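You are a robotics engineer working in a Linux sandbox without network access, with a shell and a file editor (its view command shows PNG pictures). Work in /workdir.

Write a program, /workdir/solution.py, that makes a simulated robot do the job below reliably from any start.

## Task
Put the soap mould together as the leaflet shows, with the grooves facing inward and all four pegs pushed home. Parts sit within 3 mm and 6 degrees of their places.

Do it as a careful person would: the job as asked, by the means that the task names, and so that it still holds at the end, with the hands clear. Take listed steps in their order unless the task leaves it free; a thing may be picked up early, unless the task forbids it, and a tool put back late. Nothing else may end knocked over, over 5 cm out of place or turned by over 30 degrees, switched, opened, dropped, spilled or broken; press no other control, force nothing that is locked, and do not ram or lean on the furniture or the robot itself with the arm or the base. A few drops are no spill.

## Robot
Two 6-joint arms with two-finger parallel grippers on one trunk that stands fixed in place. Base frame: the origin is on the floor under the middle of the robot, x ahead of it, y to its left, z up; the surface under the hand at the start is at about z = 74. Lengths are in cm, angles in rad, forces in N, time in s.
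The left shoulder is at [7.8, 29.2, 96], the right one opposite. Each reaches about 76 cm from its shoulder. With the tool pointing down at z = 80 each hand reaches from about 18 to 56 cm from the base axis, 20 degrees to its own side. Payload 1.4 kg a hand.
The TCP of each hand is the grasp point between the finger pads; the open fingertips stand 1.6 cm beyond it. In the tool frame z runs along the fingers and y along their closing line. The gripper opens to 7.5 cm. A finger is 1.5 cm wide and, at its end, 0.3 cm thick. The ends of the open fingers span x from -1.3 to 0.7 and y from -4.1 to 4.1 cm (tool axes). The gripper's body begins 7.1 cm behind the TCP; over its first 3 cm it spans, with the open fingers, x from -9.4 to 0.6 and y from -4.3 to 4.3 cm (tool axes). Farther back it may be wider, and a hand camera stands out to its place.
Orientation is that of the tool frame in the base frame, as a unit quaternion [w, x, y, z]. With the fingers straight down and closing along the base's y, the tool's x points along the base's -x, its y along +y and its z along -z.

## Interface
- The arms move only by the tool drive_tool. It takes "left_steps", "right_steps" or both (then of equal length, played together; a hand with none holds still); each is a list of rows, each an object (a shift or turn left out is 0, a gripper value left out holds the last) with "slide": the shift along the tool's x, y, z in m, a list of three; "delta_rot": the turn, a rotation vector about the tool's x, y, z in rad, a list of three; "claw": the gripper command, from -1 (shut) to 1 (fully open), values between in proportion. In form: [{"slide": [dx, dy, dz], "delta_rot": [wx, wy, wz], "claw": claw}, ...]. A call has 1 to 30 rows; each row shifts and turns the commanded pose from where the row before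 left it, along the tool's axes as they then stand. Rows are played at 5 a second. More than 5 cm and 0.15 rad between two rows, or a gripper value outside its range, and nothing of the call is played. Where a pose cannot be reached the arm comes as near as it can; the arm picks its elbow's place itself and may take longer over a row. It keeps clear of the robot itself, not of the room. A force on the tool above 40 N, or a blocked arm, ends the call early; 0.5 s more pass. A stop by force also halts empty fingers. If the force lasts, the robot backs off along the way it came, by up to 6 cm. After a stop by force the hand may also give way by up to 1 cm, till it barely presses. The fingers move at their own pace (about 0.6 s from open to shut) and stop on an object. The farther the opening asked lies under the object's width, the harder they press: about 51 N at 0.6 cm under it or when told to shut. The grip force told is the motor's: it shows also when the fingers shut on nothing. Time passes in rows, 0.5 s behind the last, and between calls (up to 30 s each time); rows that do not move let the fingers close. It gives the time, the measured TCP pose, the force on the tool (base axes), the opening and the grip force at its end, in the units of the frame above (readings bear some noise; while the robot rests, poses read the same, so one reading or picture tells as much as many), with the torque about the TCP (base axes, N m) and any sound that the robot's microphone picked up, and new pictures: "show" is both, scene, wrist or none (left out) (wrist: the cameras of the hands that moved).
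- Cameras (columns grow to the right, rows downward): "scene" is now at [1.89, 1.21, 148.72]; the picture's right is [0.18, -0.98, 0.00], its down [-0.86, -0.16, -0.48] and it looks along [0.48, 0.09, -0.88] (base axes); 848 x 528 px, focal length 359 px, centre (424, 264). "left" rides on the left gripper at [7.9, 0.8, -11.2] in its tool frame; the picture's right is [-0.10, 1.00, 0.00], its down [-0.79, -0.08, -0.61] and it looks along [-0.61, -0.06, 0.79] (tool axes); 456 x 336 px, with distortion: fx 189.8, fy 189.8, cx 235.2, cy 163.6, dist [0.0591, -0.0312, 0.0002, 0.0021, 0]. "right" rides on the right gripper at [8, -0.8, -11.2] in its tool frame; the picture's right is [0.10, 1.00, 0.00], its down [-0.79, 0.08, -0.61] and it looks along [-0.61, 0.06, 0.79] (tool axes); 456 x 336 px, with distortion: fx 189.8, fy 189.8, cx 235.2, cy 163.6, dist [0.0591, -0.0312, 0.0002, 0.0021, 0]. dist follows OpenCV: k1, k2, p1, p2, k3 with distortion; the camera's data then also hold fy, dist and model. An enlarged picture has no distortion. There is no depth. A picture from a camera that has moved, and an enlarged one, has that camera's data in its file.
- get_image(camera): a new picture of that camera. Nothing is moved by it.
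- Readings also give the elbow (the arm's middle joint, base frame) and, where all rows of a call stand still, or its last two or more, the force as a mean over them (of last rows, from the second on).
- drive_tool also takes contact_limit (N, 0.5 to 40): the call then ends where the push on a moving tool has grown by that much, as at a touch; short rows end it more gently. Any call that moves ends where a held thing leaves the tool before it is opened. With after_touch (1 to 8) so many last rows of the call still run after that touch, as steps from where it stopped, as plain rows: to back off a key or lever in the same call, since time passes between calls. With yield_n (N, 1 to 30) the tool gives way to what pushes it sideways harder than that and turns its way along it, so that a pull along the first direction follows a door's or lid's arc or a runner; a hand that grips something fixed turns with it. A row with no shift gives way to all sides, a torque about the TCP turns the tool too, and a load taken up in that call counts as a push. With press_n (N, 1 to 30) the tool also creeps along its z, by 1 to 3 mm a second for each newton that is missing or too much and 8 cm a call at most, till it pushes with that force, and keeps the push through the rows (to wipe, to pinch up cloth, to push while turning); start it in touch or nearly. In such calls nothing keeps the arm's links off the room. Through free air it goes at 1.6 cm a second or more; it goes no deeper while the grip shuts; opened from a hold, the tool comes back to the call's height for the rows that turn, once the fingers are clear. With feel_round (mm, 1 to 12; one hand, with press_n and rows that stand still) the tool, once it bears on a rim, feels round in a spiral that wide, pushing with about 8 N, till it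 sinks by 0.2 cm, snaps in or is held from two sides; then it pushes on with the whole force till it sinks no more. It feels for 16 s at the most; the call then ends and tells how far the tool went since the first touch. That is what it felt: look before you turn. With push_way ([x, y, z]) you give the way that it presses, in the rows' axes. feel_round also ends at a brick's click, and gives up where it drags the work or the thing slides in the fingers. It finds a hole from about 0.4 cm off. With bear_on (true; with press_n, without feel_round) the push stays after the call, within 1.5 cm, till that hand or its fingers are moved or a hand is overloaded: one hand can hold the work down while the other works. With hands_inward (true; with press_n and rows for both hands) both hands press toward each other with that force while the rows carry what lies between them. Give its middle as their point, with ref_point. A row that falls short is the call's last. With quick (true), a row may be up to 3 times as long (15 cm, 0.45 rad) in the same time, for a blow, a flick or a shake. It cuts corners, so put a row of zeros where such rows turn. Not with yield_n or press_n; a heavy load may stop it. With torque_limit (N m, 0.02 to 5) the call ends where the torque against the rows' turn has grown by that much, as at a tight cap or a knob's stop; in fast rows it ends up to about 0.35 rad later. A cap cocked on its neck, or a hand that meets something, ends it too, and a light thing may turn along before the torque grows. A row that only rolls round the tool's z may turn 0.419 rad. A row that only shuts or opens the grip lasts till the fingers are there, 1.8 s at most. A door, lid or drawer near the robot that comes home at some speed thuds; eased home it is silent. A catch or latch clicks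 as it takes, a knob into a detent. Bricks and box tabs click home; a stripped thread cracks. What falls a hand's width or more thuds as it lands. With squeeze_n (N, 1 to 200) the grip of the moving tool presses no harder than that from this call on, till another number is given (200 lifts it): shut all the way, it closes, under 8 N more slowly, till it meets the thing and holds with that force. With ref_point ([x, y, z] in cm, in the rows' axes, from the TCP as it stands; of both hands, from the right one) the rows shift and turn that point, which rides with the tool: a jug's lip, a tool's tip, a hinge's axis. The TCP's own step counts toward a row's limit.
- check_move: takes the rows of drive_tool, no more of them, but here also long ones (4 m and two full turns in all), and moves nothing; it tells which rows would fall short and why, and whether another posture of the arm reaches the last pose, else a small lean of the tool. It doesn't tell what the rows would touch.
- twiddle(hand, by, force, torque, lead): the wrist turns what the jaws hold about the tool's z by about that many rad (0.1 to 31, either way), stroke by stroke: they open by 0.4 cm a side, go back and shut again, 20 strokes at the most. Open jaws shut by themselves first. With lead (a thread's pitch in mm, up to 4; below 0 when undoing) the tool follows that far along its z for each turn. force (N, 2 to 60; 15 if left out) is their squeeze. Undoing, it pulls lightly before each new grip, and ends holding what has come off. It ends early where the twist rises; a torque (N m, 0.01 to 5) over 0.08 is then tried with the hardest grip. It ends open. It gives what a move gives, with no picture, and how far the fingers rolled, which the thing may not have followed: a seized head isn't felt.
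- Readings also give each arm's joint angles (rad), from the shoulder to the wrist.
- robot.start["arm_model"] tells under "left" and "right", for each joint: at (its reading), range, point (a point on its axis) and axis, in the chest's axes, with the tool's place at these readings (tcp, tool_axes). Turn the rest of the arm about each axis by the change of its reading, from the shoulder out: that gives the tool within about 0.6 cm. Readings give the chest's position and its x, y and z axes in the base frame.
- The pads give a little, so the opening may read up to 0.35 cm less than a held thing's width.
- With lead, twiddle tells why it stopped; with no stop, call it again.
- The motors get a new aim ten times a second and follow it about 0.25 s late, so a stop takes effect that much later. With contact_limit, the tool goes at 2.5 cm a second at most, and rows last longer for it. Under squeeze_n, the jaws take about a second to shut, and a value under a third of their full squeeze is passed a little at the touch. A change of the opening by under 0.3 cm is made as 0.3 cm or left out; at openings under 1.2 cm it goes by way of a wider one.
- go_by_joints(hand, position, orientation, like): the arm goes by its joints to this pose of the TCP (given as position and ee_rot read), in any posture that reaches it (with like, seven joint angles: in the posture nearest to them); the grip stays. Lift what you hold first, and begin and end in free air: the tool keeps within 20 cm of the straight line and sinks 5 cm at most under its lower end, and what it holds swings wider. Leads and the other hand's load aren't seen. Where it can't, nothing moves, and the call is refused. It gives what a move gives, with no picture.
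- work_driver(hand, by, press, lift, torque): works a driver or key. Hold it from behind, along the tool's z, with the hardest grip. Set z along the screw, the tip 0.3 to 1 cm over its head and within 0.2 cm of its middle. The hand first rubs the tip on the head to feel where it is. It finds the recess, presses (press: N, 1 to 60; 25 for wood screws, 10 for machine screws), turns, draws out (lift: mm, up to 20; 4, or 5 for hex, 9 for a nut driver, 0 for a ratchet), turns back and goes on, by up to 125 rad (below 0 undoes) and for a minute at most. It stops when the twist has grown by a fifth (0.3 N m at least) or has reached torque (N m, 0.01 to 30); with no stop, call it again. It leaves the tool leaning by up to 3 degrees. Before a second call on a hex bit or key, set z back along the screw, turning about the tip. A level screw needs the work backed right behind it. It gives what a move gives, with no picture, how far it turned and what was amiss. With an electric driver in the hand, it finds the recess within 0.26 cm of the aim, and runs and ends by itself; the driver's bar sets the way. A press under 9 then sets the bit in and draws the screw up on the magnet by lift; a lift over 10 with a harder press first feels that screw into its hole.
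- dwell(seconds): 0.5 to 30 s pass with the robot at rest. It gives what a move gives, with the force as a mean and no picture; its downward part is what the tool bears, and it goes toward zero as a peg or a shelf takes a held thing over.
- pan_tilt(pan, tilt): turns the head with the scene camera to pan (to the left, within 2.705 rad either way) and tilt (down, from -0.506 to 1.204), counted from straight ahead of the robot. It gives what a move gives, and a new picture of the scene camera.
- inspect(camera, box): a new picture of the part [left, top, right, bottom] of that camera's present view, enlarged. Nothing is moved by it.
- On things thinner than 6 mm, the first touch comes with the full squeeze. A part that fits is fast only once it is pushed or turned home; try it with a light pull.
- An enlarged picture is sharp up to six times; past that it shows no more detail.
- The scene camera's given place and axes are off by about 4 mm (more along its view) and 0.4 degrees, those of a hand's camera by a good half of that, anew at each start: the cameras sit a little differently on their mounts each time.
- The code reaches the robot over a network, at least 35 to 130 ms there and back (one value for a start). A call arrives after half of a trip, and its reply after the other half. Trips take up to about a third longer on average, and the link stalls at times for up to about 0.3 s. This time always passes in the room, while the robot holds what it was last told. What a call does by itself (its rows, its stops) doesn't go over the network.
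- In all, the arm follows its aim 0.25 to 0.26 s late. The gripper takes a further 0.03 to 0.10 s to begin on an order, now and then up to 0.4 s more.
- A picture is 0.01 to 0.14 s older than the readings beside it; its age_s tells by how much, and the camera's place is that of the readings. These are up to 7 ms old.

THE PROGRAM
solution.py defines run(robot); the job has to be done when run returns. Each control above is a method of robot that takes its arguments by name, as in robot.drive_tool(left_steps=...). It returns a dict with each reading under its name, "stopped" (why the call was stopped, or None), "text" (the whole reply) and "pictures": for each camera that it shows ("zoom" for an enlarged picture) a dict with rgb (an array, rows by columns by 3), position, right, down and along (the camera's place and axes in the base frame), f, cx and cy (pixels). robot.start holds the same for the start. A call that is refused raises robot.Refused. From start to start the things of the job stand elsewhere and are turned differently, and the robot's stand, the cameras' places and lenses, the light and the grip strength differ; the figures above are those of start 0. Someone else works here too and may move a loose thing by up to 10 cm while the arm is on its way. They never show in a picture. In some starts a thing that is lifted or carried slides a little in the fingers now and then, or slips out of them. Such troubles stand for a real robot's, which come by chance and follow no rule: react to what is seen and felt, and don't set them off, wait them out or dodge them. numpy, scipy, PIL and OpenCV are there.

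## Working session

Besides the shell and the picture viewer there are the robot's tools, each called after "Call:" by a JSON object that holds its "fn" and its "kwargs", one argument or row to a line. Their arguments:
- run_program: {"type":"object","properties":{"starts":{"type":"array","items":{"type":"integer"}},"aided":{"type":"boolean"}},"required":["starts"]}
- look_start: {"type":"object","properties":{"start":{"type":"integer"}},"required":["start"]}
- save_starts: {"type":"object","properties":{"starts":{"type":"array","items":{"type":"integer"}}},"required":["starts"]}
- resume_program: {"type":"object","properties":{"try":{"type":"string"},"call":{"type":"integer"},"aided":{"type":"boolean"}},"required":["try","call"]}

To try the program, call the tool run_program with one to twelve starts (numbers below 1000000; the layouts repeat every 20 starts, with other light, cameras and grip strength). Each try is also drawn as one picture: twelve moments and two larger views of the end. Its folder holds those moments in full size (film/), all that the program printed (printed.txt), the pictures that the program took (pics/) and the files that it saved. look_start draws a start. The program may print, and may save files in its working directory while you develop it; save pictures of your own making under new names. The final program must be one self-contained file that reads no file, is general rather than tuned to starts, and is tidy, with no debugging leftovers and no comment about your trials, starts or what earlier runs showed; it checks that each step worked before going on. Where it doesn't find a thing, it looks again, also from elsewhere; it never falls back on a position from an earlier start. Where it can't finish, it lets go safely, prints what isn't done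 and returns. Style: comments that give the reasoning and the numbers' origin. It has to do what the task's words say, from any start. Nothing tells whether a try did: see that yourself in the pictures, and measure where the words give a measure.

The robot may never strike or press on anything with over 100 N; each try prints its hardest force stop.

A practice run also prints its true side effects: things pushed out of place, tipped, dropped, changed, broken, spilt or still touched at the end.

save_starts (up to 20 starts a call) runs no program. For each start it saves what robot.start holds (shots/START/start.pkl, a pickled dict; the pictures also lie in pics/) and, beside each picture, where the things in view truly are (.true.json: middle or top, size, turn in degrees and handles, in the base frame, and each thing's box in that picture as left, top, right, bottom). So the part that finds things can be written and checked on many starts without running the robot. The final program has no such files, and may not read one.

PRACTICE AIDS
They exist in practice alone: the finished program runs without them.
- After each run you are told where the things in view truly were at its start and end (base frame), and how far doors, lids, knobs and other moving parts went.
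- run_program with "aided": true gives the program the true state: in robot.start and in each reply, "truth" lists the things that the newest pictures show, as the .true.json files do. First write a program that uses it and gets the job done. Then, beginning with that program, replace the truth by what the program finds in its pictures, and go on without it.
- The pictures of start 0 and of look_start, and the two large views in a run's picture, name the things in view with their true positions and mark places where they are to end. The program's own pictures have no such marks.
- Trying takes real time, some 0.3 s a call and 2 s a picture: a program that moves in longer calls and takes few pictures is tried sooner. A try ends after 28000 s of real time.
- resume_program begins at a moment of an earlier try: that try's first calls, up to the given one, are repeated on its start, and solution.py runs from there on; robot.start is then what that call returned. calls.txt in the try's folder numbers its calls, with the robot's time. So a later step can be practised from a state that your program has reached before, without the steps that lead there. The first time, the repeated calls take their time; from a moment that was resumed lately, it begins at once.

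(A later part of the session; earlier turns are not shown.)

View /workdir/runs/018_start28/film.png

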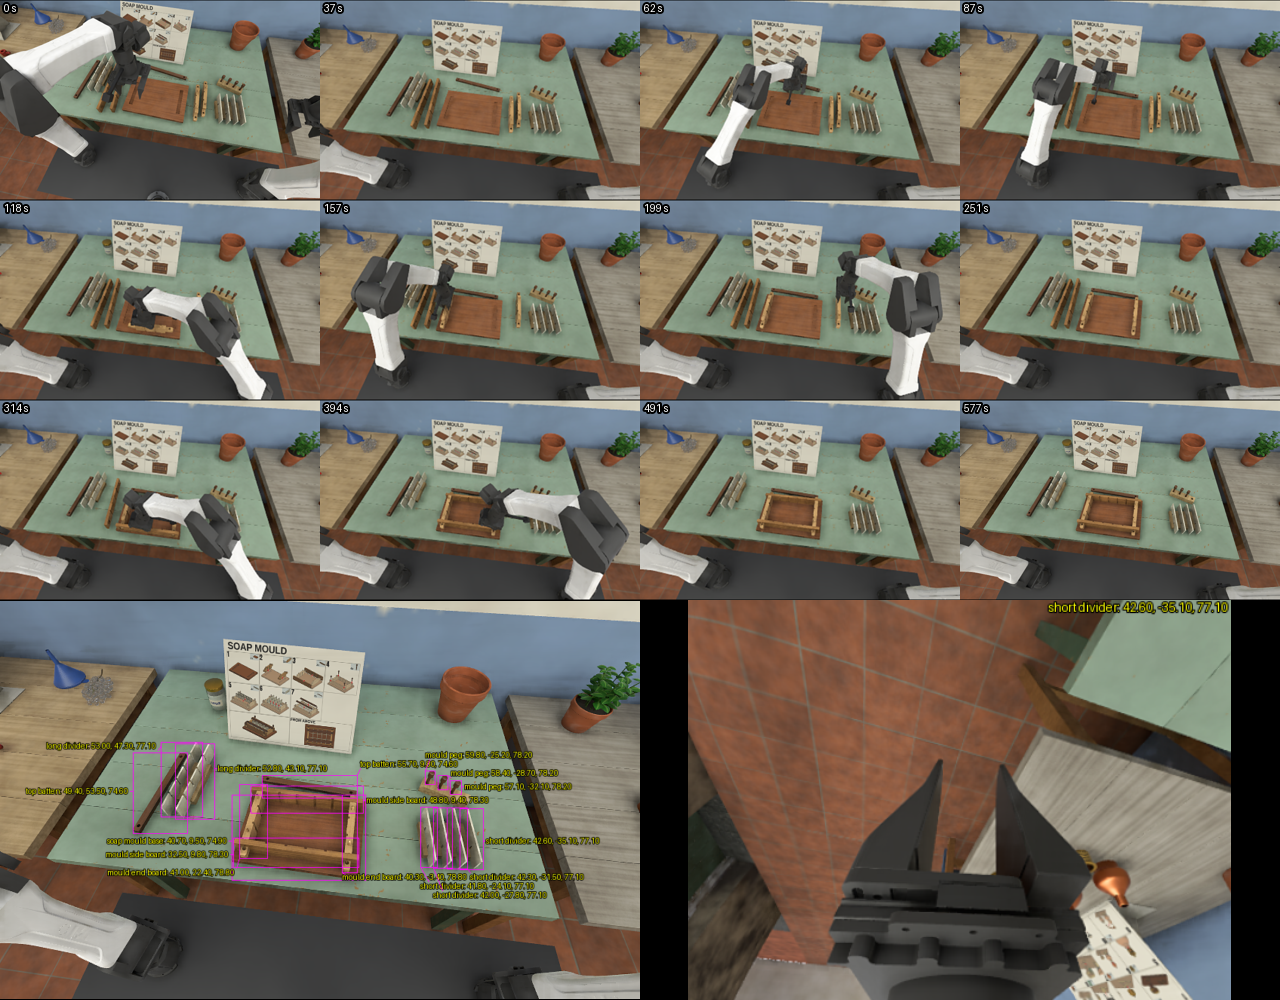

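```bash
cd /workdir && awk '/HOP peg 1 left/{c++} c==1' runs/018_start28/log.txt | grep -E "look|stage" | sed 's/ low [0-9.]*//' | cut -c1-150 | head -17; awk '/force on the tool/{c++} c>=1' runs/018_start28/log.txt | grep -v -E "examined|weak" | sed -n '3,24p' | sed 's/ low [0-9.]*//' | cut -c1-150
```

```text
 630    look 81 l un 267 sup 0.40 0.51 hand [-0.95  0.34  0.33 | 0.0 -0.0 -0.3] base [ 0.01  0.00 -0.00 |-0.0 -0.0 -0.0] 0.64
 632    look 82 l un 1 sup 0.37 0.52 hand [-0.08 -0.02  0.02 | 0.2 -0.0  0.1] base [ 0.00  0.01 -0.00 |-0.0  0.0  0.0] 0.62
 634    look 83 l un 3 sup 0.32 0.54 hand [ 0.20 -0.02 -0.03 | 0.1  0.1  0.1] base [-0.02 -0.01  0.00 |-0.0  0.0 -0.1] 0.58
 636    look 84 l un 0 sup 0.32 0.55 hand [ 0.03 -0.02  0.02 | 0.0 -0.0 -0.1] base [ 0.02 -0.00 -0.00 |-0.0  0.0 -0.0] 0.59
 647    look 85 l un 59 sup 0.34 0.32 0.53 hand [ 1.20 -0.01 -0.43 | 0.1 -0.8  0.2] grasp [ 0.01  0.03 -0.02 |-0.2  0.4  0.0] 0.37
 650    look 86 l un 5 sup 0.36 0.34 0.48 hand [ 0.04 -0.04 -0.07 |-0.1  0.0 -0.1] grasp [ 0.04  0.03  0.01 |-0.1  0.1 -0.0] 0.31
 653    look 87 l un 1 sup 0.36 0.32 0.48 hand [ 0.01  0.02  0.06 |-0.0  0.1 -0.0] grasp [-0.00 -0.02 -0.02 | 0.1  0.2 -0.0] 0.26
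 657    look 88 l un 1 sup 0.35 0.34 0.47 hand [-0.03 -0.01 -0.06 |-0.0  0.0  0.0] grasp [ 0.02 -0.00  0.01 |-0.1  0.1  0.0] 0.23
 657 stage 2.93 try 0 short 3.08 [-0.09 -0.03 -0.13 |-0.2  0.1  0.1] [0.50 -0.30 1.00]
 662    look 89 l un 1 sup 0.35 0.32 0.47 hand [ 0.02  0.01 -0.01 | 0.0  0.0 -0.0] grasp [-0.03 -0.01 -0.01 | 0.0 -0.1 -0.0] 0.21
 662 stage 2.07 try 0 short 2.18 [-0.08 -0.02 -0.09 |-0.2  0.1  0.1] [-1.80 -0.50 1.00]
 664 stage 1.21 try 0 short 1.37 [-0.08 -0.00 -0.14 |-0.1  0.2  0.1] [0.40 0.30 1.00]
 665 stage 0.36 try 0 short 0.45 [-0.08 -0.00 -0.08 |-0.1  0.2  0.1] [0.00 0.70 1.20]
 669    look 90 l un 2 sup 0.33 0.32 0.44 hand [-0.03 -0.01 -0.03 |-0.0  0.1  0.0] grasp [ 0.00 -0.01  0.03 | 0.1  0.3 -0.0] 0.08
 672    look 91 l un 0 sup 0.33 0.27 0.44 hand [-0.00 -0.00  0.00 |-0.0  0.0  0.0] grasp [-0.68 -0.02 -0.60 | 0.1 16.1  0.0] 0.06
 672 stage -0.33 try 0 short 1.16 [-1.09 -0.08 -0.89 |-0.0 16.8  0.1] [2.20 -0.40 8.00]
 681    look 92 l un 8 sup 0.32 0.28 0.42 hand [ 0.17  0.30 -0.28 |-1.0  0.0  0.1] grasp [-0.09 -0.01 -0.13 | 0.1 -2.5 -0.0] 0.07
 774 TROUBLE the left arm stopped: stopped in row 11 (left hand): the force on the tool passed its limit at 41 N (the readings are from after the stop
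 774 STATE 487 open ['peg at (-13, -9)'] 4
 786    move l 32 gap 1.45 by [-38.32 32.84 14.99] lag [ 0.17  0.20  0.58 | 0.6  0.9 -0.4] F [0, 1, 0] 
 795 STATE 499 open ['peg at (-13, -9)'] 4
 795 PRESS side board 2
 802    SOUND heard thud, thud
 802    move l 30 open 2.8 gap 2.76 by [36.32 -45.12 -10.21] lag [-0.50  0.08 -0.67 | 0.8  1.1 -0.2] F [-3, 2, 0] 
 804    look 101 l un 233 sup 0.27 0.50 hand [ 0.51 -0.53  1.13 | 1.2  1.1 -0.3] base [ 0.01 -0.00  0.00 |-0.0 -0.0 -0.0] 0.43
 806    move l 3 gap 2.76 by [1.04 0.04 -5.16] lag [-0.53  0.11 -0.50 | 0.7  1.0 -0.2] F [0, -1, 1] 
 808    look 102 l un 6 sup 0.23 0.49 hand [-0.11 -0.06 -0.07 |-0.0  0.1  0.2] base [-0.00  0.00  0.00 |-0.0 -0.0 -0.0] 0.41
 808    move l 1 gap 2.76 by [0.59 -0.04 0.37] lag [-0.61  0.14 -0.65 | 0.9  1.0 -0.4] F [-4, 0, 0] 
 810    look 103 l un 0 sup 0.22 0.49 hand [-0.00 -0.06  0.03 |-0.0  0.0  0.0] base [-0.00 -0.00  0.00 | 0.0 -0.0 -0.0] 0.41
 811    move l 1 gap 2.76 by [0.67 -0.13 0.68] lag [-0.52  0.19 -0.65 | 0.6  0.9 -0.4] F [-1, 0, 0] 
 812    look 104 l un 0 sup 0.22 0.49 hand [ 0.07  0.03  0.04 |-0.0  0.0 -0.0] base [-0.00  0.00  0.00 | 0.0 -0.0  0.0] 0.41
 814    move l 4 gap 2.76 by [0.49 -1.26 -2.22] lag [-0.60  0.27 -0.52 | 0.6  1.1 -0.4] F [4, 0, 0] 
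 815    look 105 l un 3 sup 0.23 0.49 hand [ 0.17  0.10 -0.06 |-0.0 -0.1 -0.1] base [ 0.00  0.00  0.00 | 0.0 -0.0 -0.0] 0.42
 816    move l 1 gap 2.76 by [0.51 -0.45 0.54] lag [-0.68  0.30 -0.64 | 0.5  1.1 -0.2] F [0, -1, 0] 
 818    look 106 l un 0 sup 0.22 0.49 hand [ 0.03 -0.01  0.00 |-0.0  0.1 -0.1] base [-0.00 -0.00  0.00 | 0.0 -0.0  0.0] 0.42
 819    move l 1 gap 2.76 by [0.69 -0.33 0.65] lag [-0.59  0.24 -0.56 | 0.5  0.9 -0.1] F [-2, 1, 0] 
 821    look 107 l un 0 sup 0.23 0.48 hand [-0.04 -0.00 -0.02 |-0.0  0.1  0.0] base [ 0.00  0.00  0.00 | 0.0 -0.0  0.0] 0.41
 823    move l 2 open 0.0 gap 1.36 by [0.59 -0.24 0.56] lag [-0.24  0.18 -0.52 | 0.3  0.2 -0.2] F [0, -1, -1] 
 826    look 108 l un 1 sup 0.24 0.31 0.49 hand [-0.02  0.01 -0.01 |-0.0  0.1  0.1] grasp [ 0.03  0.02 -0.00 |-0.2 -0.1  0.4] 0.38
```

```bash
cd /workdir && wc -l src/*.py && cat src/a_geom.py src/b_shape.py src/c_parts.py
```

```text
   155 src/a_geom.py
   171 src/b_shape.py
   104 src/c_parts.py
   264 src/d_fit.py
    71 src/e_survey.py
   150 src/f_arm.py
   340 src/g_world.py
   250 src/h_plan.py
   352 src/i_hands.py
   177 src/j_job.py
  2034 total
import collections
import contextlib
import copy
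import functools
import itertools

import cv2
import numpy as np
from scipy.spatial import ConvexHull, cKDTree
from scipy.spatial.transform import Rotation

# ---------------------------------------------------------------------------
# Poses. A pose is a 4x4 matrix, lengths are in cm, angles in rad.
# ---------------------------------------------------------------------------

DEG = np.pi / 180
UP = np.array([0.0, 0.0, 1.0])


def rot_x(a):
    c, s = np.cos(a), np.sin(a)
    return np.array([[1, 0, 0], [0, c, -s], [0, s, c]])


def rot_y(a):
    c, s = np.cos(a), np.sin(a)
    return np.array([[c, 0, s], [0, 1, 0], [-s, 0, c]])


def rot_z(a):
    c, s = np.cos(a), np.sin(a)
    return np.array([[c, -s, 0], [s, c, 0], [0, 0, 1]])


def rot_exp(v):
    return cv2.Rodrigues(np.asarray(v, float).reshape(3, 1))[0]


def rot_log(R):
    return Rotation.from_matrix(R).as_rotvec()


def pose(p=(0, 0, 0), R=None):
    T = np.eye(4)
    T[:3, 3] = p
    if R is not None:
        T[:3, :3] = R
    return T


def inv(T):
    return pose(-T[:3, :3].T @ T[:3, 3], T[:3, :3].T)


def apply(T, points):
    return np.asarray(points, float) @ T[:3, :3].T + T[:3, 3]


def shifted(T, d):
    """T moved by d along the room's axes; T may be an array of poses."""
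    T = T.copy()
    T[..., :3, 3] += d
    return T


def nudged(T, step):
    """T shifted by step[:3] and turned by step[3:] about its own origin, in the room's axes."""
    return pose(T[:3, 3] + step[:3], rot_exp(step[3:]) @ T[:3, :3])


def step_between(A, B):
    """The step with nudged(A, step) == B."""
    return np.r_[B[:3, 3] - A[:3, 3], rot_log(B[:3, :3] @ A[:3, :3].T)]


def apart(A, B):
    """Distance and angle between two poses."""
    step = step_between(A, B)
    return np.linalg.norm(step[:3]), np.linalg.norm(step[3:])


def yaw_of(T):
    return np.arctan2(T[1, 0], T[0, 0])


def tilt_of(T):
    return np.arccos(np.clip(T[2, 2], -1, 1))


def wrap(a):
    return (a + np.pi) % (2 * np.pi) - np.pi


def unit(v):
    v = np.asarray(v, float)
    return v / np.maximum(np.linalg.norm(v, axis=-1, keepdims=True), 1e-12)


# ---------------------------------------------------------------------------
# Arm kinematics. The link lengths are those of the robot's arm_model. Joints
# here are (heading, shoulder, elbow, wrist pitch, wrist side, roll), counted
# the same way for both arms.
# ---------------------------------------------------------------------------

ARM_ROOT = {"left": np.array([6.0, 30.0, 96.0]), "right": np.array([6.0, -30.0, 96.0])}
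SHOULDER_OUT, UPPER_ARM, WRIST_LINK = 2.0, 26.4, 7.4
FOREARM, FOREARM_BEND = np.hypot(24.5, 6.0), np.arctan2(6.0, 24.5)
WRIST_TO_TCP = np.array([4.4, 0.0, 16.63])
JOINT_LOW = np.array([-2.583, -1.535, FOREARM_BEND, -1.535, -1.535, -2.059])
JOINT_HIGH = np.array([2.583, 2.059, 3.054, 1.535, 1.535, 2.059])


def arm_frames(side, q):
    """Frames of the upper arm, forearm, wrist link and TCP."""
    heading = rot_z(q[0])
    upper = pose(ARM_ROOT[side] + heading[:, 0] * SHOULDER_OUT, heading @ rot_y(q[1]))
    fore = upper @ pose([0, 0, UPPER_ARM], rot_y(q[2] - FOREARM_BEND))
    wrist = fore @ pose([0, 0, FOREARM], rot_y(q[3] + FOREARM_BEND))
    tool = wrist @ pose([0, 0, WRIST_LINK], rot_x(q[4]) @ rot_z(q[5])) @ pose(WRIST_TO_TCP)
    return upper, fore, wrist, tool


def tool_pose(side, q):
    return arm_frames(side, q)[3]


def joints_for(side, T):
    """Elbow-up joint angles for one TCP pose or an array of them; NaN beyond the arm's length."""
    R = T[..., :3, :3]
    x, y, z = np.moveaxis(T[..., :3, 3] - R @ WRIST_TO_TCP - ARM_ROOT[side], -1, 0)
    heading = np.arctan2(y, x)
    c, s = np.cos(heading)[..., None], np.sin(heading)[..., None]
    ahead, across = c * R[..., 0, :] + s * R[..., 1, :], c * R[..., 1, :] - s * R[..., 0, :]
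    aside = -np.arcsin(np.clip(across[..., 2], -1, 1))
    pitch = np.arctan2(ahead[..., 2], R[..., 2, 2]) % (2 * np.pi)
    roll = np.arctan2(across[..., 0], across[..., 1])
    out = np.hypot(x, y) - SHOULDER_OUT - WRIST_LINK * np.sin(pitch)
    up = z - WRIST_LINK * np.cos(pitch)
    with np.errstate(invalid="ignore"):
        bend = np.arccos((out**2 + up**2 - UPPER_ARM**2 - FOREARM**2) / (2 * UPPER_ARM * FOREARM))
    shoulder = np.arctan2(out, up) - np.arctan2(FOREARM * np.sin(bend), UPPER_ARM + FOREARM * np.cos(bend))
    elbow = bend + FOREARM_BEND
    return np.stack([heading, shoulder, elbow, pitch - shoulder - elbow, aside, roll], -1)


def joint_margin(q, least_bend=0.2):
    """How far the nearest joint is from its end; the nearly straight elbow counts as an end."""
    room = np.minimum(q - JOINT_LOW, JOINT_HIGH - q)
    room[..., 2] = np.minimum(0.5 * (q[..., 2] - JOINT_LOW[2] - least_bend), room[..., 2])
    return np.nan_to_num(room.min(-1), nan=-1.0)


def downward(heading, pitch):
    """Tool axes with x toward heading and the fingers down; pitch swings the fingertips away from x."""
    return rot_z(heading) @ rot_x(np.pi) @ rot_y(-pitch)
# ---------------------------------------------------------------------------
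# Shapes: convex pieces (for lines of sight and clearance) and sharp edges
# (for matching with pictures).
# ---------------------------------------------------------------------------

UNKNOWN, TABLE, RED_WOOD, PALE_WOOD, BROWN_WOOD, DARK_WOOD, WHITE, RACK_WOOD, ROBOT, HOLE = range(10)


def box(x0, x1, y0, y1, z0, z1):
    return np.sort([[x0, y0, z0], [x1, y1, z1]], axis=0).astype(float)


def corners(b):
    return np.array(list(itertools.product(*b.T)))


def ring(x, y, z, r, n=12):
    a = np.arange(n) * 2 * np.pi / n
    return np.c_[x + r * np.cos(a), y + r * np.sin(a), np.full(n, z)]


class Shape:
    def __init__(self, material):
        self.material = material
        self.hulls, self.edges, self.rims, self.rounds, self.recesses = [], [], [], [], []

    def blocks(self, solid, cuts=(), shaded=True):
        """Add boxes with boxes cut out of them. Cuts lie in the shade unless told otherwise."""
        every = np.array(list(solid) + list(cuts))
        grid = [np.unique(every[:, :, k].round(4)) for k in range(3)]
        mid = np.stack(np.meshgrid(*[(g[1:] + g[:-1]) / 2 for g in grid], indexing="ij"), -1)

        def within(boxes):
            return sum((((mid > b[0]) & (mid < b[1])).all(-1) for b in boxes), np.zeros(mid.shape[:3])) > 0

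        full = within(solid) & ~within(cuts)
        for axis in range(3):
            # A grid line is an edge where one or three of the four cells round it are filled.
            b, c = [k for k in range(3) if k != axis]
            cells = np.pad(full.transpose(b, c, axis), 1).astype(int)
            sharp = (cells[1:, 1:] + cells[:-1, 1:] + cells[1:, :-1] + cells[:-1, :-1]) % 2
            change = np.diff(sharp, axis=2)
            for (i, j, first), (_, _, last) in zip(np.argwhere(change > 0), np.argwhere(change < 0)):
                ends = np.zeros((2, 3))
                ends[:, b], ends[:, c], ends[:, axis] = grid[b][i], grid[c][j], grid[axis][[first, last]]
                self.edges.append(ends)
        todo = full.copy()
        while todo.any():
            low = np.argwhere(todo)[0]
            high = low + 1
            for axis in (2, 0, 1):
                grow = np.eye(3, dtype=int)[axis]
                while high[axis] < full.shape[axis] and full[tuple(map(slice, low, high + grow))].all():
                    high = high + grow
            todo[tuple(map(slice, low, high))] = False
            self.hulls.append(corners(np.array([[g[i] for g, i in zip(grid, end)] for end in (low, high)])))
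        if shaded:
            self.recesses += list(cuts)
        return self

    def hull(self, points):
        self.hulls.append(np.asarray(points, float))
        return self

    def loop(self, points, into=None):
        (self.edges if into is None else into).extend(np.stack([points, np.roll(points, -1, 0)], 1))
        return self

    def turned(self, x, y, profile, creases=()):
        """Add an upright turned piece from (z, radius) pairs; creases lists the pairs that show as circles."""
        for (z0, r0), (z1, r1) in zip(profile, profile[1:]):
            if z1 > z0:
                self.hull(np.vstack([ring(x, y, z0, r0 * 1.01), ring(x, y, z1, r1 * 1.01)]))
                self.rounds.append((x, y, z0, z1, r0, r1))
        for k in creases:
            self.loop(ring(x, y, profile[k][0], profile[k][1] * 1.03))
        return self

    def bore(self, x, y, z, r):
        """Add the rim of a round hole in an upper face."""
        return self.loop(ring(x, y, z, r * 1.03), self.rims)

    def done(self):
        planes = [np.unique(ConvexHull(h).equations.round(4), axis=0) for h in self.hulls]
        most = max(map(len, planes))
        self.planes = np.array([np.vstack([p] + [p[:1]] * (most - len(p))) for p in planes], np.float32)
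        self.vertices = np.vstack(self.hulls)
        self.bounds = np.array([self.vertices.min(0), self.vertices.max(0)])
        # Long edges are cut up, so that the part in view can be picked out, and are sampled more thinly.
        pieces, sparse = [], []
        for a, b in self.edges:
            n = int(np.linalg.norm(b - a) / 1.5) + 1
            stops = np.linspace(a, b, n + 1)
            pieces += list(np.stack([stops[:-1], stops[1:]], 1))
            sparse += [n > 4] * n
        self.segments = np.array(pieces + self.rims).reshape(-1, 2, 3)
        self.sparse = np.array(sparse + [False] * len(self.rims), bool)
        self.is_rim = np.arange(len(self.segments)) >= len(pieces)
        # Points along the edges, some 5 mm apart, for telling how near other things come.
        along = [self.segments[:, 0] + share * (self.segments[:, 1] - self.segments[:, 0]) for share in (1 / 3, 2 / 3, 1)]
        points = np.vstack([self.vertices] + along)
        self.points = points[np.unique((points / 0.25).round(), axis=0, return_index=True)[1]]
        return self

    def outline(self, eye):
        """All edges, with the contour lines of the turned pieces as seen from eye."""
        lines = []
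        for x, y, z0, z1, r0, r1 in self.rounds:
            to_eye = eye[:2] - [x, y]
            slope = (r1 - r0) / (z1 - z0)
            c = (r0 + slope * (eye[2] - z0)) / max(np.hypot(*to_eye), 1e-6)
            if abs(c) < 0.9:
                for a in np.arctan2(to_eye[1], to_eye[0]) + np.array([-1, 1]) * np.arccos(c):
                    lines.append([[x + r * np.cos(a), y + r * np.sin(a), z] for z, r in ((z0, r0), (z1, r1))])
        no = np.zeros(len(lines), bool)
        return np.vstack([self.segments, np.reshape(lines, (-1, 2, 3))]), np.r_[self.sparse, no], np.r_[self.is_rim, no]

    def cast(self, eye, rays):
        """Distance along each unit ray to this shape (inf for a miss) and the normal there."""
        reach, normal = np.full(len(rays), np.inf), np.zeros((len(rays), 3))
        with np.errstate(divide="ignore", invalid="ignore"):
            t = (self.bounds[:, None] - eye) / rays
            near = np.flatnonzero(np.maximum(t.min(0).max(1), 0) <= t.max(0).min(1))
            if not len(near):
                return reach, normal
            n = self.planes[..., :3].transpose(1, 0, 2)
            slope = n @ rays[near].T.astype(np.float32)
            t = (-(n @ eye + self.planes[..., 3].T))[..., None].astype(np.float32) / slope
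        entering = np.where(slope < 0, t, -np.inf)
        enter, leave = entering.max(0), np.where(slope >= 0, t, np.inf).min(0)
        enter[~((enter < leave) & (enter > 0))] = np.inf
        piece, each = enter.argmin(0), np.arange(len(near))
        reach[near] = enter[piece, each]
        normal[near] = self.planes[piece, entering[:, piece, each].argmax(0), :3]
        return reach, normal

    def gap(self, points):
        """Distance of points from the shape, on the low side near corners; negative inside."""
        if not len(points):
            return np.zeros(0)
        planes = self.planes.transpose(1, 0, 2)
        return (planes[..., :3] @ points.T.astype(np.float32) + planes[..., 3:]).max(0).min(0)

    def in_recess(self, points):
        inside = np.zeros(len(points), bool)
        for b in self.recesses:
            inside |= ((points > b[0] - 0.01) & (points < b[1] + 0.01)).all(1)
        return inside


class Node:
    """A frame that rides on a parent: a part, a hand, a camera or a link of an arm."""

    def __init__(self, name, local, shape=None, parent=None):
        self.name, self.local, self.shape, self.parent = name, local, shape, parent

    @property
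    def pose(self):
        return self.local if self.parent is None else self.parent.pose @ self.local

    @pose.setter
    def pose(self, T):
        self.local = T if self.parent is None else inv(self.parent.pose) @ T

    def ride_on(self, parent):
        T = self.pose
        self.parent = parent
        self.pose = T

    def chain(self):
        return [self] + ([] if self.parent is None else self.parent.chain())
# ---------------------------------------------------------------------------
# The parts. Each has x along its length, grooves facing +y and its origin in
# the middle of its underside. The sizes were measured by fitting these models
# to enlarged pictures.
# ---------------------------------------------------------------------------

BASE_TOP, POCKET_DEPTH = 1.8, 0.6
END_X, SIDE_Y = 12.92, 8.1             # middles of the mounted end and side boards
LONG_Y, SHORT_X = (-2.555, 2.555), (-7.368, -2.456, 2.456, 7.368)
PEG_Y, DOWEL_Y = 9.32, 5.1
TENON_TOP = 4.08                       # above the end board's underside
RACK_FLOOR, BLOCK_FLOOR, BLOCK_TOP = 0.6, 0.5, 2.75
SHORT_SLOTS, LONG_SLOTS = (-5.55, -1.85, 1.85, 5.55), (-2.1, 2.1)
BOTH = (-1, 1)


def end_board():
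    shape = Shape(PALE_WOOD).blocks(
        [box(-7.41, 7.41, -0.9, 0.9, 0, 5.58), box(-10.59, 10.59, -0.9, 0.9, 2.1, TENON_TOP)],
        [box(x - 0.325, x + 0.325, 0.5, 1, -1, 6) for x in LONG_Y])
    for s in BOTH:
        root = corners(box(s * 10.59, s * 10.59, -0.9, 0.9, 2.1, TENON_TOP))[[0, 1, 3, 2]]
        tip = corners(box(s * 11, s * 11, -0.68, 0.68, 2.31, 3.87))[[0, 1, 3, 2]]
        shape.hull(np.vstack([root, tip])).loop(tip).edges.extend(np.stack([root, tip], 1))
        shape.bore(s * PEG_Y, 0, TENON_TOP, 0.5)
        shape.turned(s * DOWEL_Y, 0, [(5.58, 0.42), (6.6, 0.42), (7.2, 0.25)], [2])
    return shape.done()


def rack(length, slots):
    width = slots[-1] + 1.58
    return Shape(RACK_WOOD).blocks([box(-length / 2, length / 2, -width, width, 0, 1.95)],
                                   [box(-9, 9, y - 0.37, y + 0.37, RACK_FLOOR, 3) for y in slots]).done()


def peg_block():
    shape = Shape(RACK_WOOD).blocks([box(-1.8, 1.8, -7, 7, 0, BLOCK_TOP)])
    for y in SHORT_SLOTS:
        shape.bore(0, y, BLOCK_TOP, 0.55)
    return shape.done()


SHAPES = {
    "base": Shape(RED_WOOD).blocks(
        [box(-16.5, 16.5, -11.5, 11.5, 0, BASE_TOP)],
        [box(s * END_X - 0.96, s * END_X + 0.96, -7.49, 7.49, BASE_TOP - POCKET_DEPTH, 2) for s in BOTH]).done(),
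    "end board": end_board(),
    "side board": Shape(BROWN_WOOD).blocks(
        [box(-15.5, 15.5, -0.7, 0.7, 0, 5)],
        [box(x - 0.325, x + 0.325, 0.3, 1, -1, 6) for x in SHORT_X]
        + [box(s * END_X - 0.99, s * END_X + 0.99, -1, 1, 1.42, 3.6) for s in BOTH]).done(),
    "peg": Shape(DARK_WOOD).turned(
        0, 0, [(0, 0.24), (0.55, 0.425), (5.6, 0.425), (5.6, 0.8), (7.19, 0.8), (7.4, 0.6)], [0, 3, 5]).done(),
    "long divider": Shape(WHITE).blocks(
        [box(-12.3, 12.3, -0.235, 0.235, 0, 5)], [box(x - 0.35, x + 0.35, -1, 1, 2.43, 6) for x in SHORT_X], False).done(),
    "short divider": Shape(WHITE).blocks(
        [box(-7.7, 7.7, -0.235, 0.235, 0, 5)], [box(x - 0.35, x + 0.35, -1, 1, -1, 2.57) for x in LONG_Y], False).done(),
    "batten": Shape(DARK_WOOD).blocks([box(-14.5, 14.5, -1, 1, 0, 1.3)])
    .bore(-END_X, 0, 1.3, 0.49).bore(END_X, 0, 1.3, 0.49).done(),
    "long rack": rack(14, LONG_SLOTS),
    "short rack": rack(10, SHORT_SLOTS),
    "peg block": peg_block(),
}


# ---------------------------------------------------------------------------
# The robot's own shape, read off pictures of it: good to a millimetre at the
# fingertips and to about a centimetre up the arm.
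# ---------------------------------------------------------------------------

FINGER_FRONT = 0.67
FINGER_SECTIONS = (   # z, back edge in x, thickness
    (1.6, -0.39, 0.28), (0.6, -1.36, 0.47), (-0.6, -2.21, 0.65), (-2.0, -3.11, 1.13),
    (-4.3, -6.3, 2.15), (-5.4, -9.4, 2.5), (-7.2, -9.4, 2.5))


def finger(side):
    """One finger, with its pad in the plane y = 0 and its back toward side * y."""
    shape = Shape(ROBOT)
    cuts = [corners(box(back, FINGER_FRONT, 0, side * thick, z, z)) for z, back, thick in FINGER_SECTIONS]
    for a, b in zip(cuts, cuts[1:]):
        shape.hull(np.vstack([a, b]))
    # Its outline as the hand's camera sees it: down the outer front edge, round the tip, up the pad's back edge.
    near_tip = FINGER_SECTIONS[:4]
    outline = np.array([(FINGER_FRONT, side * thick, z) for z, _, thick in near_tip[::-1]]
                       + [(FINGER_FRONT, 0, near_tip[0][0])] + [(back, 0, z) for z, back, _ in near_tip])
    shape.edges.extend(np.stack([outline[:-1], outline[1:]], 1))
    return shape.done()


def link(*boxes):
    shape = Shape(ROBOT)
    for b in boxes:
        shape.hull(corners(b))
    return shape


FINGERS = {side: finger(side) for side in BOTH}
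PALM = link(box(-9.4, 0.7, -4.3, 4.3, -9.2, -6.3), box(7, 9.9, -2.1, 2.1, -13.2, -10.2),
            box(-2, 8, -1.5, 1.5, -12.7, -11.4), box(-9.4, -6, -2, 2, -11.5, -9)
            ).hull(np.vstack([ring(-4.4, 0, -9, 3.1, 8), ring(-4.4, 0, -17, 3.1, 8)])).done()
WRIST = link(box(-4, 4, -4.2, 4.2, -3.8, 10.5), box(-9.5, -4, -3.4, 3.4, 2, 11)).done()
FOREARM_LINK = link(box(-4.5, 4.5, -3.8, 3.8, 4, FOREARM), box(-6, 5, -5.5, 5.5, -4.5, 7)).done()
UPPER_LINK = link(box(-4, 4, -5, 5, -4, UPPER_ARM)).done()
```

```bash
cd /workdir && cat src/d_fit.py src/e_survey.py
```

```text
# ---------------------------------------------------------------------------
# Measuring poses: the edges of the models are laid over pictures and the
# frames in doubt are moved until they match.
# ---------------------------------------------------------------------------

# Each material's colour on a level face relative to the table top, as (brightness, red over green,
# yellow over blue) in log units, and the spread of these. Measured in pictures from all three cameras.
TINTS = np.array([
    [0.00, 0.00, 0.00],     # unknown
    [-0.25, 0.02, 0.02],    # table, which is shaded next to the parts
    [-0.34, 0.49, 0.45],    # base
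    [0.05, 0.32, 0.37],     # end boards
    [-0.32, 0.40, 0.47],    # side boards
    [-0.52, 0.38, 0.32],    # pegs and battens
    [0.32, 0.15, 0.05],     # dividers
    [-0.30, 0.27, 0.31],    # racks
    [-0.60, 0.15, 0.00],    # grippers
    [-0.90, 0.33, 0.35],    # holes
])
TINT_SPREAD = np.array([
    [9.0, 9.0, 9.0], [0.5, 0.07, 0.09], [0.3, 0.09, 0.13], [0.3, 0.09, 0.13], [0.35, 0.09, 0.14],
    [0.3, 0.10, 0.13], [0.35, 0.07, 0.09], [0.4, 0.09, 0.13], [0.45, 0.07, 0.1], [0.7, 0.3, 0.3]])
WALL_SHADE, RECESS_SHADE = -0.48, -0.38   # the light comes from above
TABLE_Z = 74.0


def tint_of(rgb):
    r, g, b = np.moveaxis(np.log(np.asarray(rgb, np.float32) + 12), -1, 0)
    return np.stack([(r + g + b) / 3, r - g, (r + g) / 2 - b], -1)


def table_tint(rgb):
    """Tint of the green table top in a picture, or None if too little of it shows."""
    tint = tint_of(cv2.blur(rgb, (3, 3))[::4, ::4]).reshape(-1, 3)
    green = tint[(tint[:, 1] < -0.07) & (tint[:, 1] > -0.35) & (abs(tint[:, 1] * 0.4 + tint[:, 2] + 0.06) < 0.16)]
    if len(green) < 0.04 * len(tint):
        return None
    return np.median(green[green[:, 0] >= np.percentile(green[:, 0], 30)], axis=0)


class View:
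    """A picture without distortion and the frame of the camera that took it. `table` is the tint of the table top,
    and `bare` tells at which points of its plane that is to be expected."""

    def __init__(self, picture, camera, table, bare):
        self.camera, self.table, self.bare, self.rgb = camera, table, bare, picture["rgb"]
        self.f = picture["f"]
        self.centre = np.array([picture["cx"], picture["cy"]]) - 0.5
        self.size = np.array(self.rgb.shape[1::-1])
        self.smooth = cv2.GaussianBlur(self.rgb.astype(np.float32), (0, 0), 0.6)

    def pixels(self, points):
        """Pixels and depths of points in the room."""
        local = apply(inv(self.camera.pose), points)
        return local[..., :2] / np.maximum(local[..., 2:], 1e-3) * self.f + self.centre, local[..., 2]

    def rays(self, uv):
        return unit(np.c_[(uv - self.centre) / self.f, np.ones(len(uv))]) @ self.camera.pose[:3, :3].T

    def shows(self, uv, border=3):
        return ((uv > border) & (uv < self.size - 1 - border)).all(-1)

    def colours(self, uv):
        return cv2.remap(self.smooth, uv.astype(np.float32), None, cv2.INTER_LINEAR, borderMode=cv2.BORDER_REPLICATE)


def look_along(eye, rays, things):
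    """What the rays from eye meet: distance, material and how much it lies in the shade."""
    with np.errstate(divide="ignore"):
        reach = np.where(rays[:, 2] < 0, (TABLE_Z - eye[2]) / rays[:, 2], np.inf)
    material = np.where(reach < 150, TABLE, UNKNOWN)
    normal, shade = np.tile(UP, (len(rays), 1)), np.zeros(len(rays))
    for thing in things:
        T = thing.pose
        own_eye, own_rays = apply(inv(T), eye), rays @ T[:3, :3]
        t, n = thing.shape.cast(own_eye, own_rays)
        hit = np.flatnonzero(t < reach)
        reach[hit], normal[hit], material[hit] = t[hit], n[hit] @ T[:3, :3].T, thing.shape.material
        shade[hit] = RECESS_SHADE * thing.shape.in_recess(own_eye + own_rays[hit] * t[hit, None])
    return reach, material, normal, shade + WALL_SHADE * (1 - np.clip(normal[:, 2], 0, 1))


class Marks:
    """Points on the visible model edges in one view, with the picture's edges found across each."""

    PEAKS = 4

    def __init__(self, view, parts, things, spacing):
        self.view, self.parts = view, parts
        eye = view.camera.pose[:3, 3]
        rows = [self._sample(part, k, eye, spacing) for k, part in enumerate(parts)]
        points, along, rim, owner = (np.concatenate(column) for column in zip(*rows))
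        uv, depth = view.pixels(points)
        across = along[:, ::-1] * [1, -1]
        rays = view.rays(np.vstack([uv, uv - 1.8 * across, uv + 1.8 * across]))
        found = reach, material, _, _ = look_along(eye, rays, things)
        material[(material == TABLE) & ~view.bare(eye + rays * np.minimum(reach, 200)[:, None])] = UNKNOWN
        reach, material, normal, shade = (a.reshape(3, len(uv), *a.shape[1:]) for a in found)
        distance = np.linalg.norm(points - eye, axis=1)
        material[2, rim] = HOLE
        differs = (material[1] != material[2]) | ((normal[1] * normal[2]).sum(1) < 0.9) | (shade[1] != shade[2])
        differs |= ~np.isclose(reach[1], reach[2], atol=1.5)
        own = np.array([part.shape.material for part in parts])[owner]
        # The robot's model is rough, so edges that run beside it are left out.
        keep = (reach[0] > distance - 0.2) & differs & ((material != ROBOT).all(0) | (own == ROBOT))
        keep &= (reach[1:] > distance - 1.0).all(0)
        self.points, self.uv, self.depth, self.owner = points[keep], uv[keep], depth[keep], owner[keep]
        self.across, self.material, self.shade = across[keep], material[1:, keep], shade[1:, keep]

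    def _sample(self, part, k, eye, spacing):
        T = part.pose
        segments, sparse, rim = part.shape.outline(apply(inv(T), eye))
        segments = apply(T, segments)
        uv, depth = self.view.pixels(segments)
        length = np.linalg.norm(uv[:, 1] - uv[:, 0], axis=1)
        good = (depth.min(1) > 2) & self.view.shows(uv, -20).any(1) & (length > 1.5)
        count = np.where(good, np.maximum(np.round(length / spacing / (1 + sparse)), 1), 0).astype(int)
        index = np.repeat(np.arange(len(count)), count)
        share = (np.arange(len(index)) - (np.cumsum(count) - count)[index] + 0.5) / count[index]
        points = segments[index, 0] + share[:, None] * (segments[index, 1] - segments[index, 0])
        inside = self.view.shows(self.view.pixels(points)[0])
        index = index[inside]
        along = unit(uv[index, 1] - uv[index, 0])
        return points[inside], along, rim[index], np.full(len(index), k)

    def slopes(self, free, load):
        """Pixels across each edge per step of each free frame, in that frame's own axes, and lastly per centimetre
        that the load swells toward the pads."""
        view = self.view
        R = view.camera.pose[:3, :3]
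        lean = ((self.uv - view.centre) * self.across).sum(1) / view.f
        pull = np.c_[self.across, -lean] @ R.T * (view.f / self.depth)[:, None]
        J = np.zeros((len(pull), 6 * len(free) + 1))
        if load in self.parts:
            outward = np.sign(apply(inv(load.pose), self.points)[:, 1]) * (self.owner == self.parts.index(load))
            J[:, -1] = pull @ load.pose[:3, 1] * outward
        for k, node in enumerate(free):
            moves = np.array([node in part.chain() for part in self.parts], float)[self.owner]
            moves -= node in view.camera.chain()
            if moves.any():
                T = node.pose
                own = pull @ T[:3, :3] * moves[:, None]
                J[:, 6 * k:6 * k + 6] = np.c_[own, np.cross(apply(inv(T), self.points), own)]
        return J

    def search(self, radii):
        """Find the best edges within so many pixels across each mark: offsets and how well they suit."""
        if not len(radii):
            self.offset = self.suits = np.zeros((0, self.PEAKS))
            return
        radius = int(radii.max())
        steps = np.arange(-radius - 3, radius + 4)
        line = self.uv[:, None] + steps[:, None] * self.across[:, None]
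        along = self.across[:, None, ::-1] * [1, -1]
        colour = sum(self.view.colours(line + k * along) for k in (-1.2, 0, 1.2)) / 3
        change = np.linalg.norm(colour[:, 2:] - colour[:, :-2], axis=2)[:, 1:-1]
        before, here, after = change[:, :-2], change[:, 1:-1], change[:, 2:]
        tint = tint_of(colour) - self.view.table
        sides = tint[:, 1:-5], tint[:, 5:-1]
        contrast = here / (colour[:, 3:-3].mean(2) + 30)
        suits = contrast**2 / (contrast**2 + 0.09**2) * ((here > before) & (here >= after))
        for seen, material, shade in zip(sides, self.material, self.shade):
            expected = TINTS[material] + shade[:, None] * [1, 0, 0]
            off = (((seen - expected[:, None]) / TINT_SPREAD[material][:, None]) ** 2).sum(2)
            suits *= 0.08 + 0.92 * np.exp(-0.25 * off)
        # Within one material only the shading tells the sides apart, and it tells which is darker.
        darker = np.sign(self.shade[0] - self.shade[1]) * (self.material[0] == self.material[1])
        darker = np.where(self.material[1] == HOLE, 1, darker)
        suits *= np.where(darker[:, None] * (sides[0][..., 0] - sides[1][..., 0]) < 0, 0.15, 1)
        suits *= self.view.shows(line[:, 3:-3], 2) & (abs(steps[3:-3]) <= radii[:, None])
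        best = np.argsort(-suits, axis=1)[:, :self.PEAKS]
        a, b, c, self.suits = (np.take_along_axis(v, best, 1) for v in (before, here, after, suits))
        self.offset = best - radius + np.clip(0.5 * (c - a) / np.maximum(2 * b - a - c, 1e-3), -0.5, 0.5)

    def support(self):
        """For each mark, how good an edge lies right under it (0 to 1)."""
        return (self.suits * np.exp(-0.5 * (self.offset / 1.0) ** 2)).max(1, initial=0)


def own_step(A, B):
    D = inv(A) @ B
    return np.r_[D[:3, 3], rot_log(D[:3, :3])]


class Fit:
    """Moves the frames in `doubt` until the parts' edges match the views.

    doubt maps each frame to its spread along and about its own axes. Afterwards the fit tells how
    well each part is borne out by the pictures.
    """

    EDGE_PX = 0.7       # scatter of a found edge about its model
    SHARED = 6.0        # neighbouring marks share their errors, so they count for less than they number
    STRAY = 0.12        # weight of "no edge here" beside the edges found
    SWELL = 0.02        # rounded edges blur a load's thickness by this much, which must not be taken for distance

    def __init__(self, views, parts, things, doubt, starts=1, rounds=3, spacing=6, load=None):
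        self.views, self.parts, self.things, self.free, self.load = views, parts, things, list(doubt), load
        self.prior = [node.local for node in self.free]
        self.spread = np.concatenate([np.broadcast_to(doubt[node], 6) for node in self.free] + [[self.SWELL]])
        self.spacing, self.random = spacing, np.random.default_rng(0)
        for k in range(rounds):
            self._round(0.4**k if k < rounds - 1 else 0.0, starts if k < 2 and k < rounds - 1 else 1)
        self._mark(0.0)
        self.result = [node.local for node in self.free]

    def undo(self):
        for node, local in zip(self.free, self.prior):
            node.local = local

    def redo(self):
        for node, local in zip(self.free, self.result):
            node.local = local

    def _blur(self, J, width):
        """How far each mark may be off, in pixels, when the doubts are narrowed to this share."""
        return width * np.sqrt(J**2 @ self.spread**2)

    def _mark(self, width):
        self.marks = [Marks(view, self.parts, self.things, self.spacing) for view in self.views]
        slopes = [marks.slopes(self.free, self.load) for marks in self.marks]
        for marks, J in zip(self.marks, slopes):
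            marks.search(np.minimum(2.4 * self._blur(J, width) + 4, 48))
        return np.vstack(slopes)

    def _round(self, width, starts):
        J = self._mark(width)
        offset = np.vstack([marks.offset for marks in self.marks]).astype(np.float32)
        suits = np.vstack([marks.suits for marks in self.marks]).astype(np.float32)
        drift = np.concatenate([own_step(T, node.local) for T, node in zip(self.prior, self.free)] + [[0]])
        stiffness = self.spread**-2.0
        first = np.minimum(self._blur(J, width) * (0.7 if starts == 1 else 0.35), 10)

        def settle(steps):
            for narrowing in (1, 0.75, 0.55, 0.4, 0.27, 0.17, 0.1, 0, 0):
                # Each mark is drawn softly to the edges near it; "near" narrows as the fit settles.
                scatter = (self.EDGE_PX**2 + (first * narrowing) ** 2).astype(np.float32)
                miss = offset - (steps @ J.T).astype(np.float32)[..., None]
                weight = suits * np.exp(miss**2 * (-0.5 / scatter[:, None]))
                total = weight.sum(2)
                scale = 1 / ((total + self.STRAY) * scatter * self.SHARED)
                normal = (J.T * (total * scale)[:, None]) @ J + np.diag(stiffness)
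                pull = ((weight * miss).sum(2) * scale) @ J - (steps + drift) * stiffness
                steps = steps + np.linalg.solve(normal, pull[..., None])[..., 0]
            merit = np.log(total + self.STRAY).sum(1) / self.SHARED - 0.5 * (steps + drift) ** 2 @ stiffness
            return steps[merit.argmax()]

        # Random starts seldom suit many frames at once, so those in much doubt are then tried one by one.
        alone = [mask for mask in np.arange(len(drift)) // 6 == np.arange(1, len(self.free))[:, None]
                 if starts > 1 and self._blur(J * mask, width).max(initial=0) > 4]
        best = np.zeros(len(drift))
        for mask, count in [(1, starts)] + [(mask, min(starts, 14)) for mask in alone]:
            tries = self.random.normal(size=(count, len(drift))) * self.spread * width * mask
            tries[0] = 0
            best = settle(best + tries)
        for node, step in zip(self.free, best[:-1].reshape(-1, 6)):
            node.local = node.local @ pose(step[:3], rot_exp(step[3:]))

    def support(self, *parts, view=None):
        """Mean support and number of the visible marks of these parts, or of all; in one view, or in all."""
        owners = [k for k, part in enumerate(self.parts) if part in parts or not parts]
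        found = np.concatenate([marks.support()[np.isin(marks.owner, owners)]
                                for k, marks in enumerate(self.marks) if view in (k, None)])
        return (found.mean() if len(found) else 0.0), len(found)
# ---------------------------------------------------------------------------
# Searching the table in the pictures of the head camera.
# ---------------------------------------------------------------------------

class TableMap:
    """The head camera's pictures, redrawn as if seen from straight above."""

    PX = 4                                  # pixels per cm
    LOW, HIGH = np.array([12.0, -64.0]), np.array([92.0, 94.0])

    def __init__(self, views):
        self.views, self.layers = views, {}
        self.xy = np.stack(np.meshgrid(*[np.arange(a, b, 1 / self.PX) for a, b in zip(self.LOW, self.HIGH)],
                                       indexing="ij"), -1)

    def tints(self, height):
        """Tints relative to the table top. Faces at this height above it show in their true places."""
        if height not in self.layers:
            points = np.dstack([self.xy, np.full(self.xy.shape[:2], TABLE_Z + height)])
            layer, inmost = np.zeros(points.shape, np.float32), np.zeros(points.shape[:2])
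            for view in self.views:
                uv = view.pixels(points)[0].astype(np.float32)
                border = np.minimum(uv, view.size - 1 - uv).min(-1)
                use = border > inmost
                seen = cv2.remap(cv2.GaussianBlur(view.rgb, (0, 0), 1.0), uv, None, cv2.INTER_LINEAR)
                layer[use], inmost[use] = tint_of(seen[use]) - view.table, border[use]
            self.layers[height] = layer
        return self.layers[height]

    def likeness(self, height, material):
        off = (((self.tints(height) - TINTS[material]) / TINT_SPREAD[material]) ** 2).sum(-1)
        return np.exp(-0.25 * off).astype(np.float32)

    @functools.lru_cache(maxsize=8)
    def rectangles(self, length, width, height, material):
        """The likeliest places (x, y, yaw) of a level face of this size and material, best first."""
        layer = np.dstack([self.tints(height) * np.float32([1, 3, 2]), self.likeness(height, material)])
        long, wide = length * self.PX, width * self.PX
        middle = np.array(layer.shape[1::-1]) / 2

        def edges(image, dx, dy):
            square = cv2.transform(cv2.Sobel(image, cv2.CV_32F, dx, dy, scale=0.25) ** 2, np.float32([[1, 1, 1, 0]]))
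            return square / (square + 0.2**2)

        def moved(image, dx, dy):
            return cv2.warpAffine(image, np.float32([[1, 0, dx], [0, 1, dy]]), image.shape[::-1])

        found = []
        for yaw in np.arange(0, 180, 2) * DEG:
            # Turned so that the face's length runs along the rows, its sides and ends are sums over boxes.
            R = np.array([[np.sin(yaw), np.cos(yaw)], [np.cos(yaw), -np.sin(yaw)]])
            size = (2 * abs(R) @ middle).astype(int)
            turned = cv2.warpAffine(layer, np.c_[R, size / 2 - R @ middle], tuple(size))
            ends, sides = edges(turned, 1, 0), edges(turned, 0, 1)
            sides = np.maximum(cv2.blur(sides - 0.5 * ends, (int(long) | 1, 1)), 0)
            ends = cv2.blur(ends, (3, int(wide) | 1))
            score = cv2.blur(turned[..., 3], (int(long) | 1, max(int(wide) - 2, 0) | 1))
            score *= np.sqrt((moved(sides, 0, wide / 2) + 0.05) * (moved(sides, 0, -wide / 2) + 0.05))
            score *= 0.5 + moved(ends, long / 2, 0) + moved(ends, -long / 2, 0)
            peaks = np.argwhere((score == cv2.dilate(score, np.ones((5, 9)))) & (score > 0.05))
            places = ((peaks[:, ::-1] - size / 2) @ R + middle)[:, ::-1] / self.PX + self.LOW
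            found += [(s, *p, yaw) for s, p in zip(score[tuple(peaks.T)], places)]
        kept = []
        for _, x, y, yaw in sorted(found, reverse=True):
            place = pose([x, y, TABLE_Z], rot_z(yaw))
            gaps = [abs(apply(inv(other), place[:3, 3])) for other in kept]
            if not any(gap[0] < 2.5 and gap[1] < 0.8 for gap in gaps):
                kept.append(place)
            if len(kept) == 12:
                break
        return kept
```

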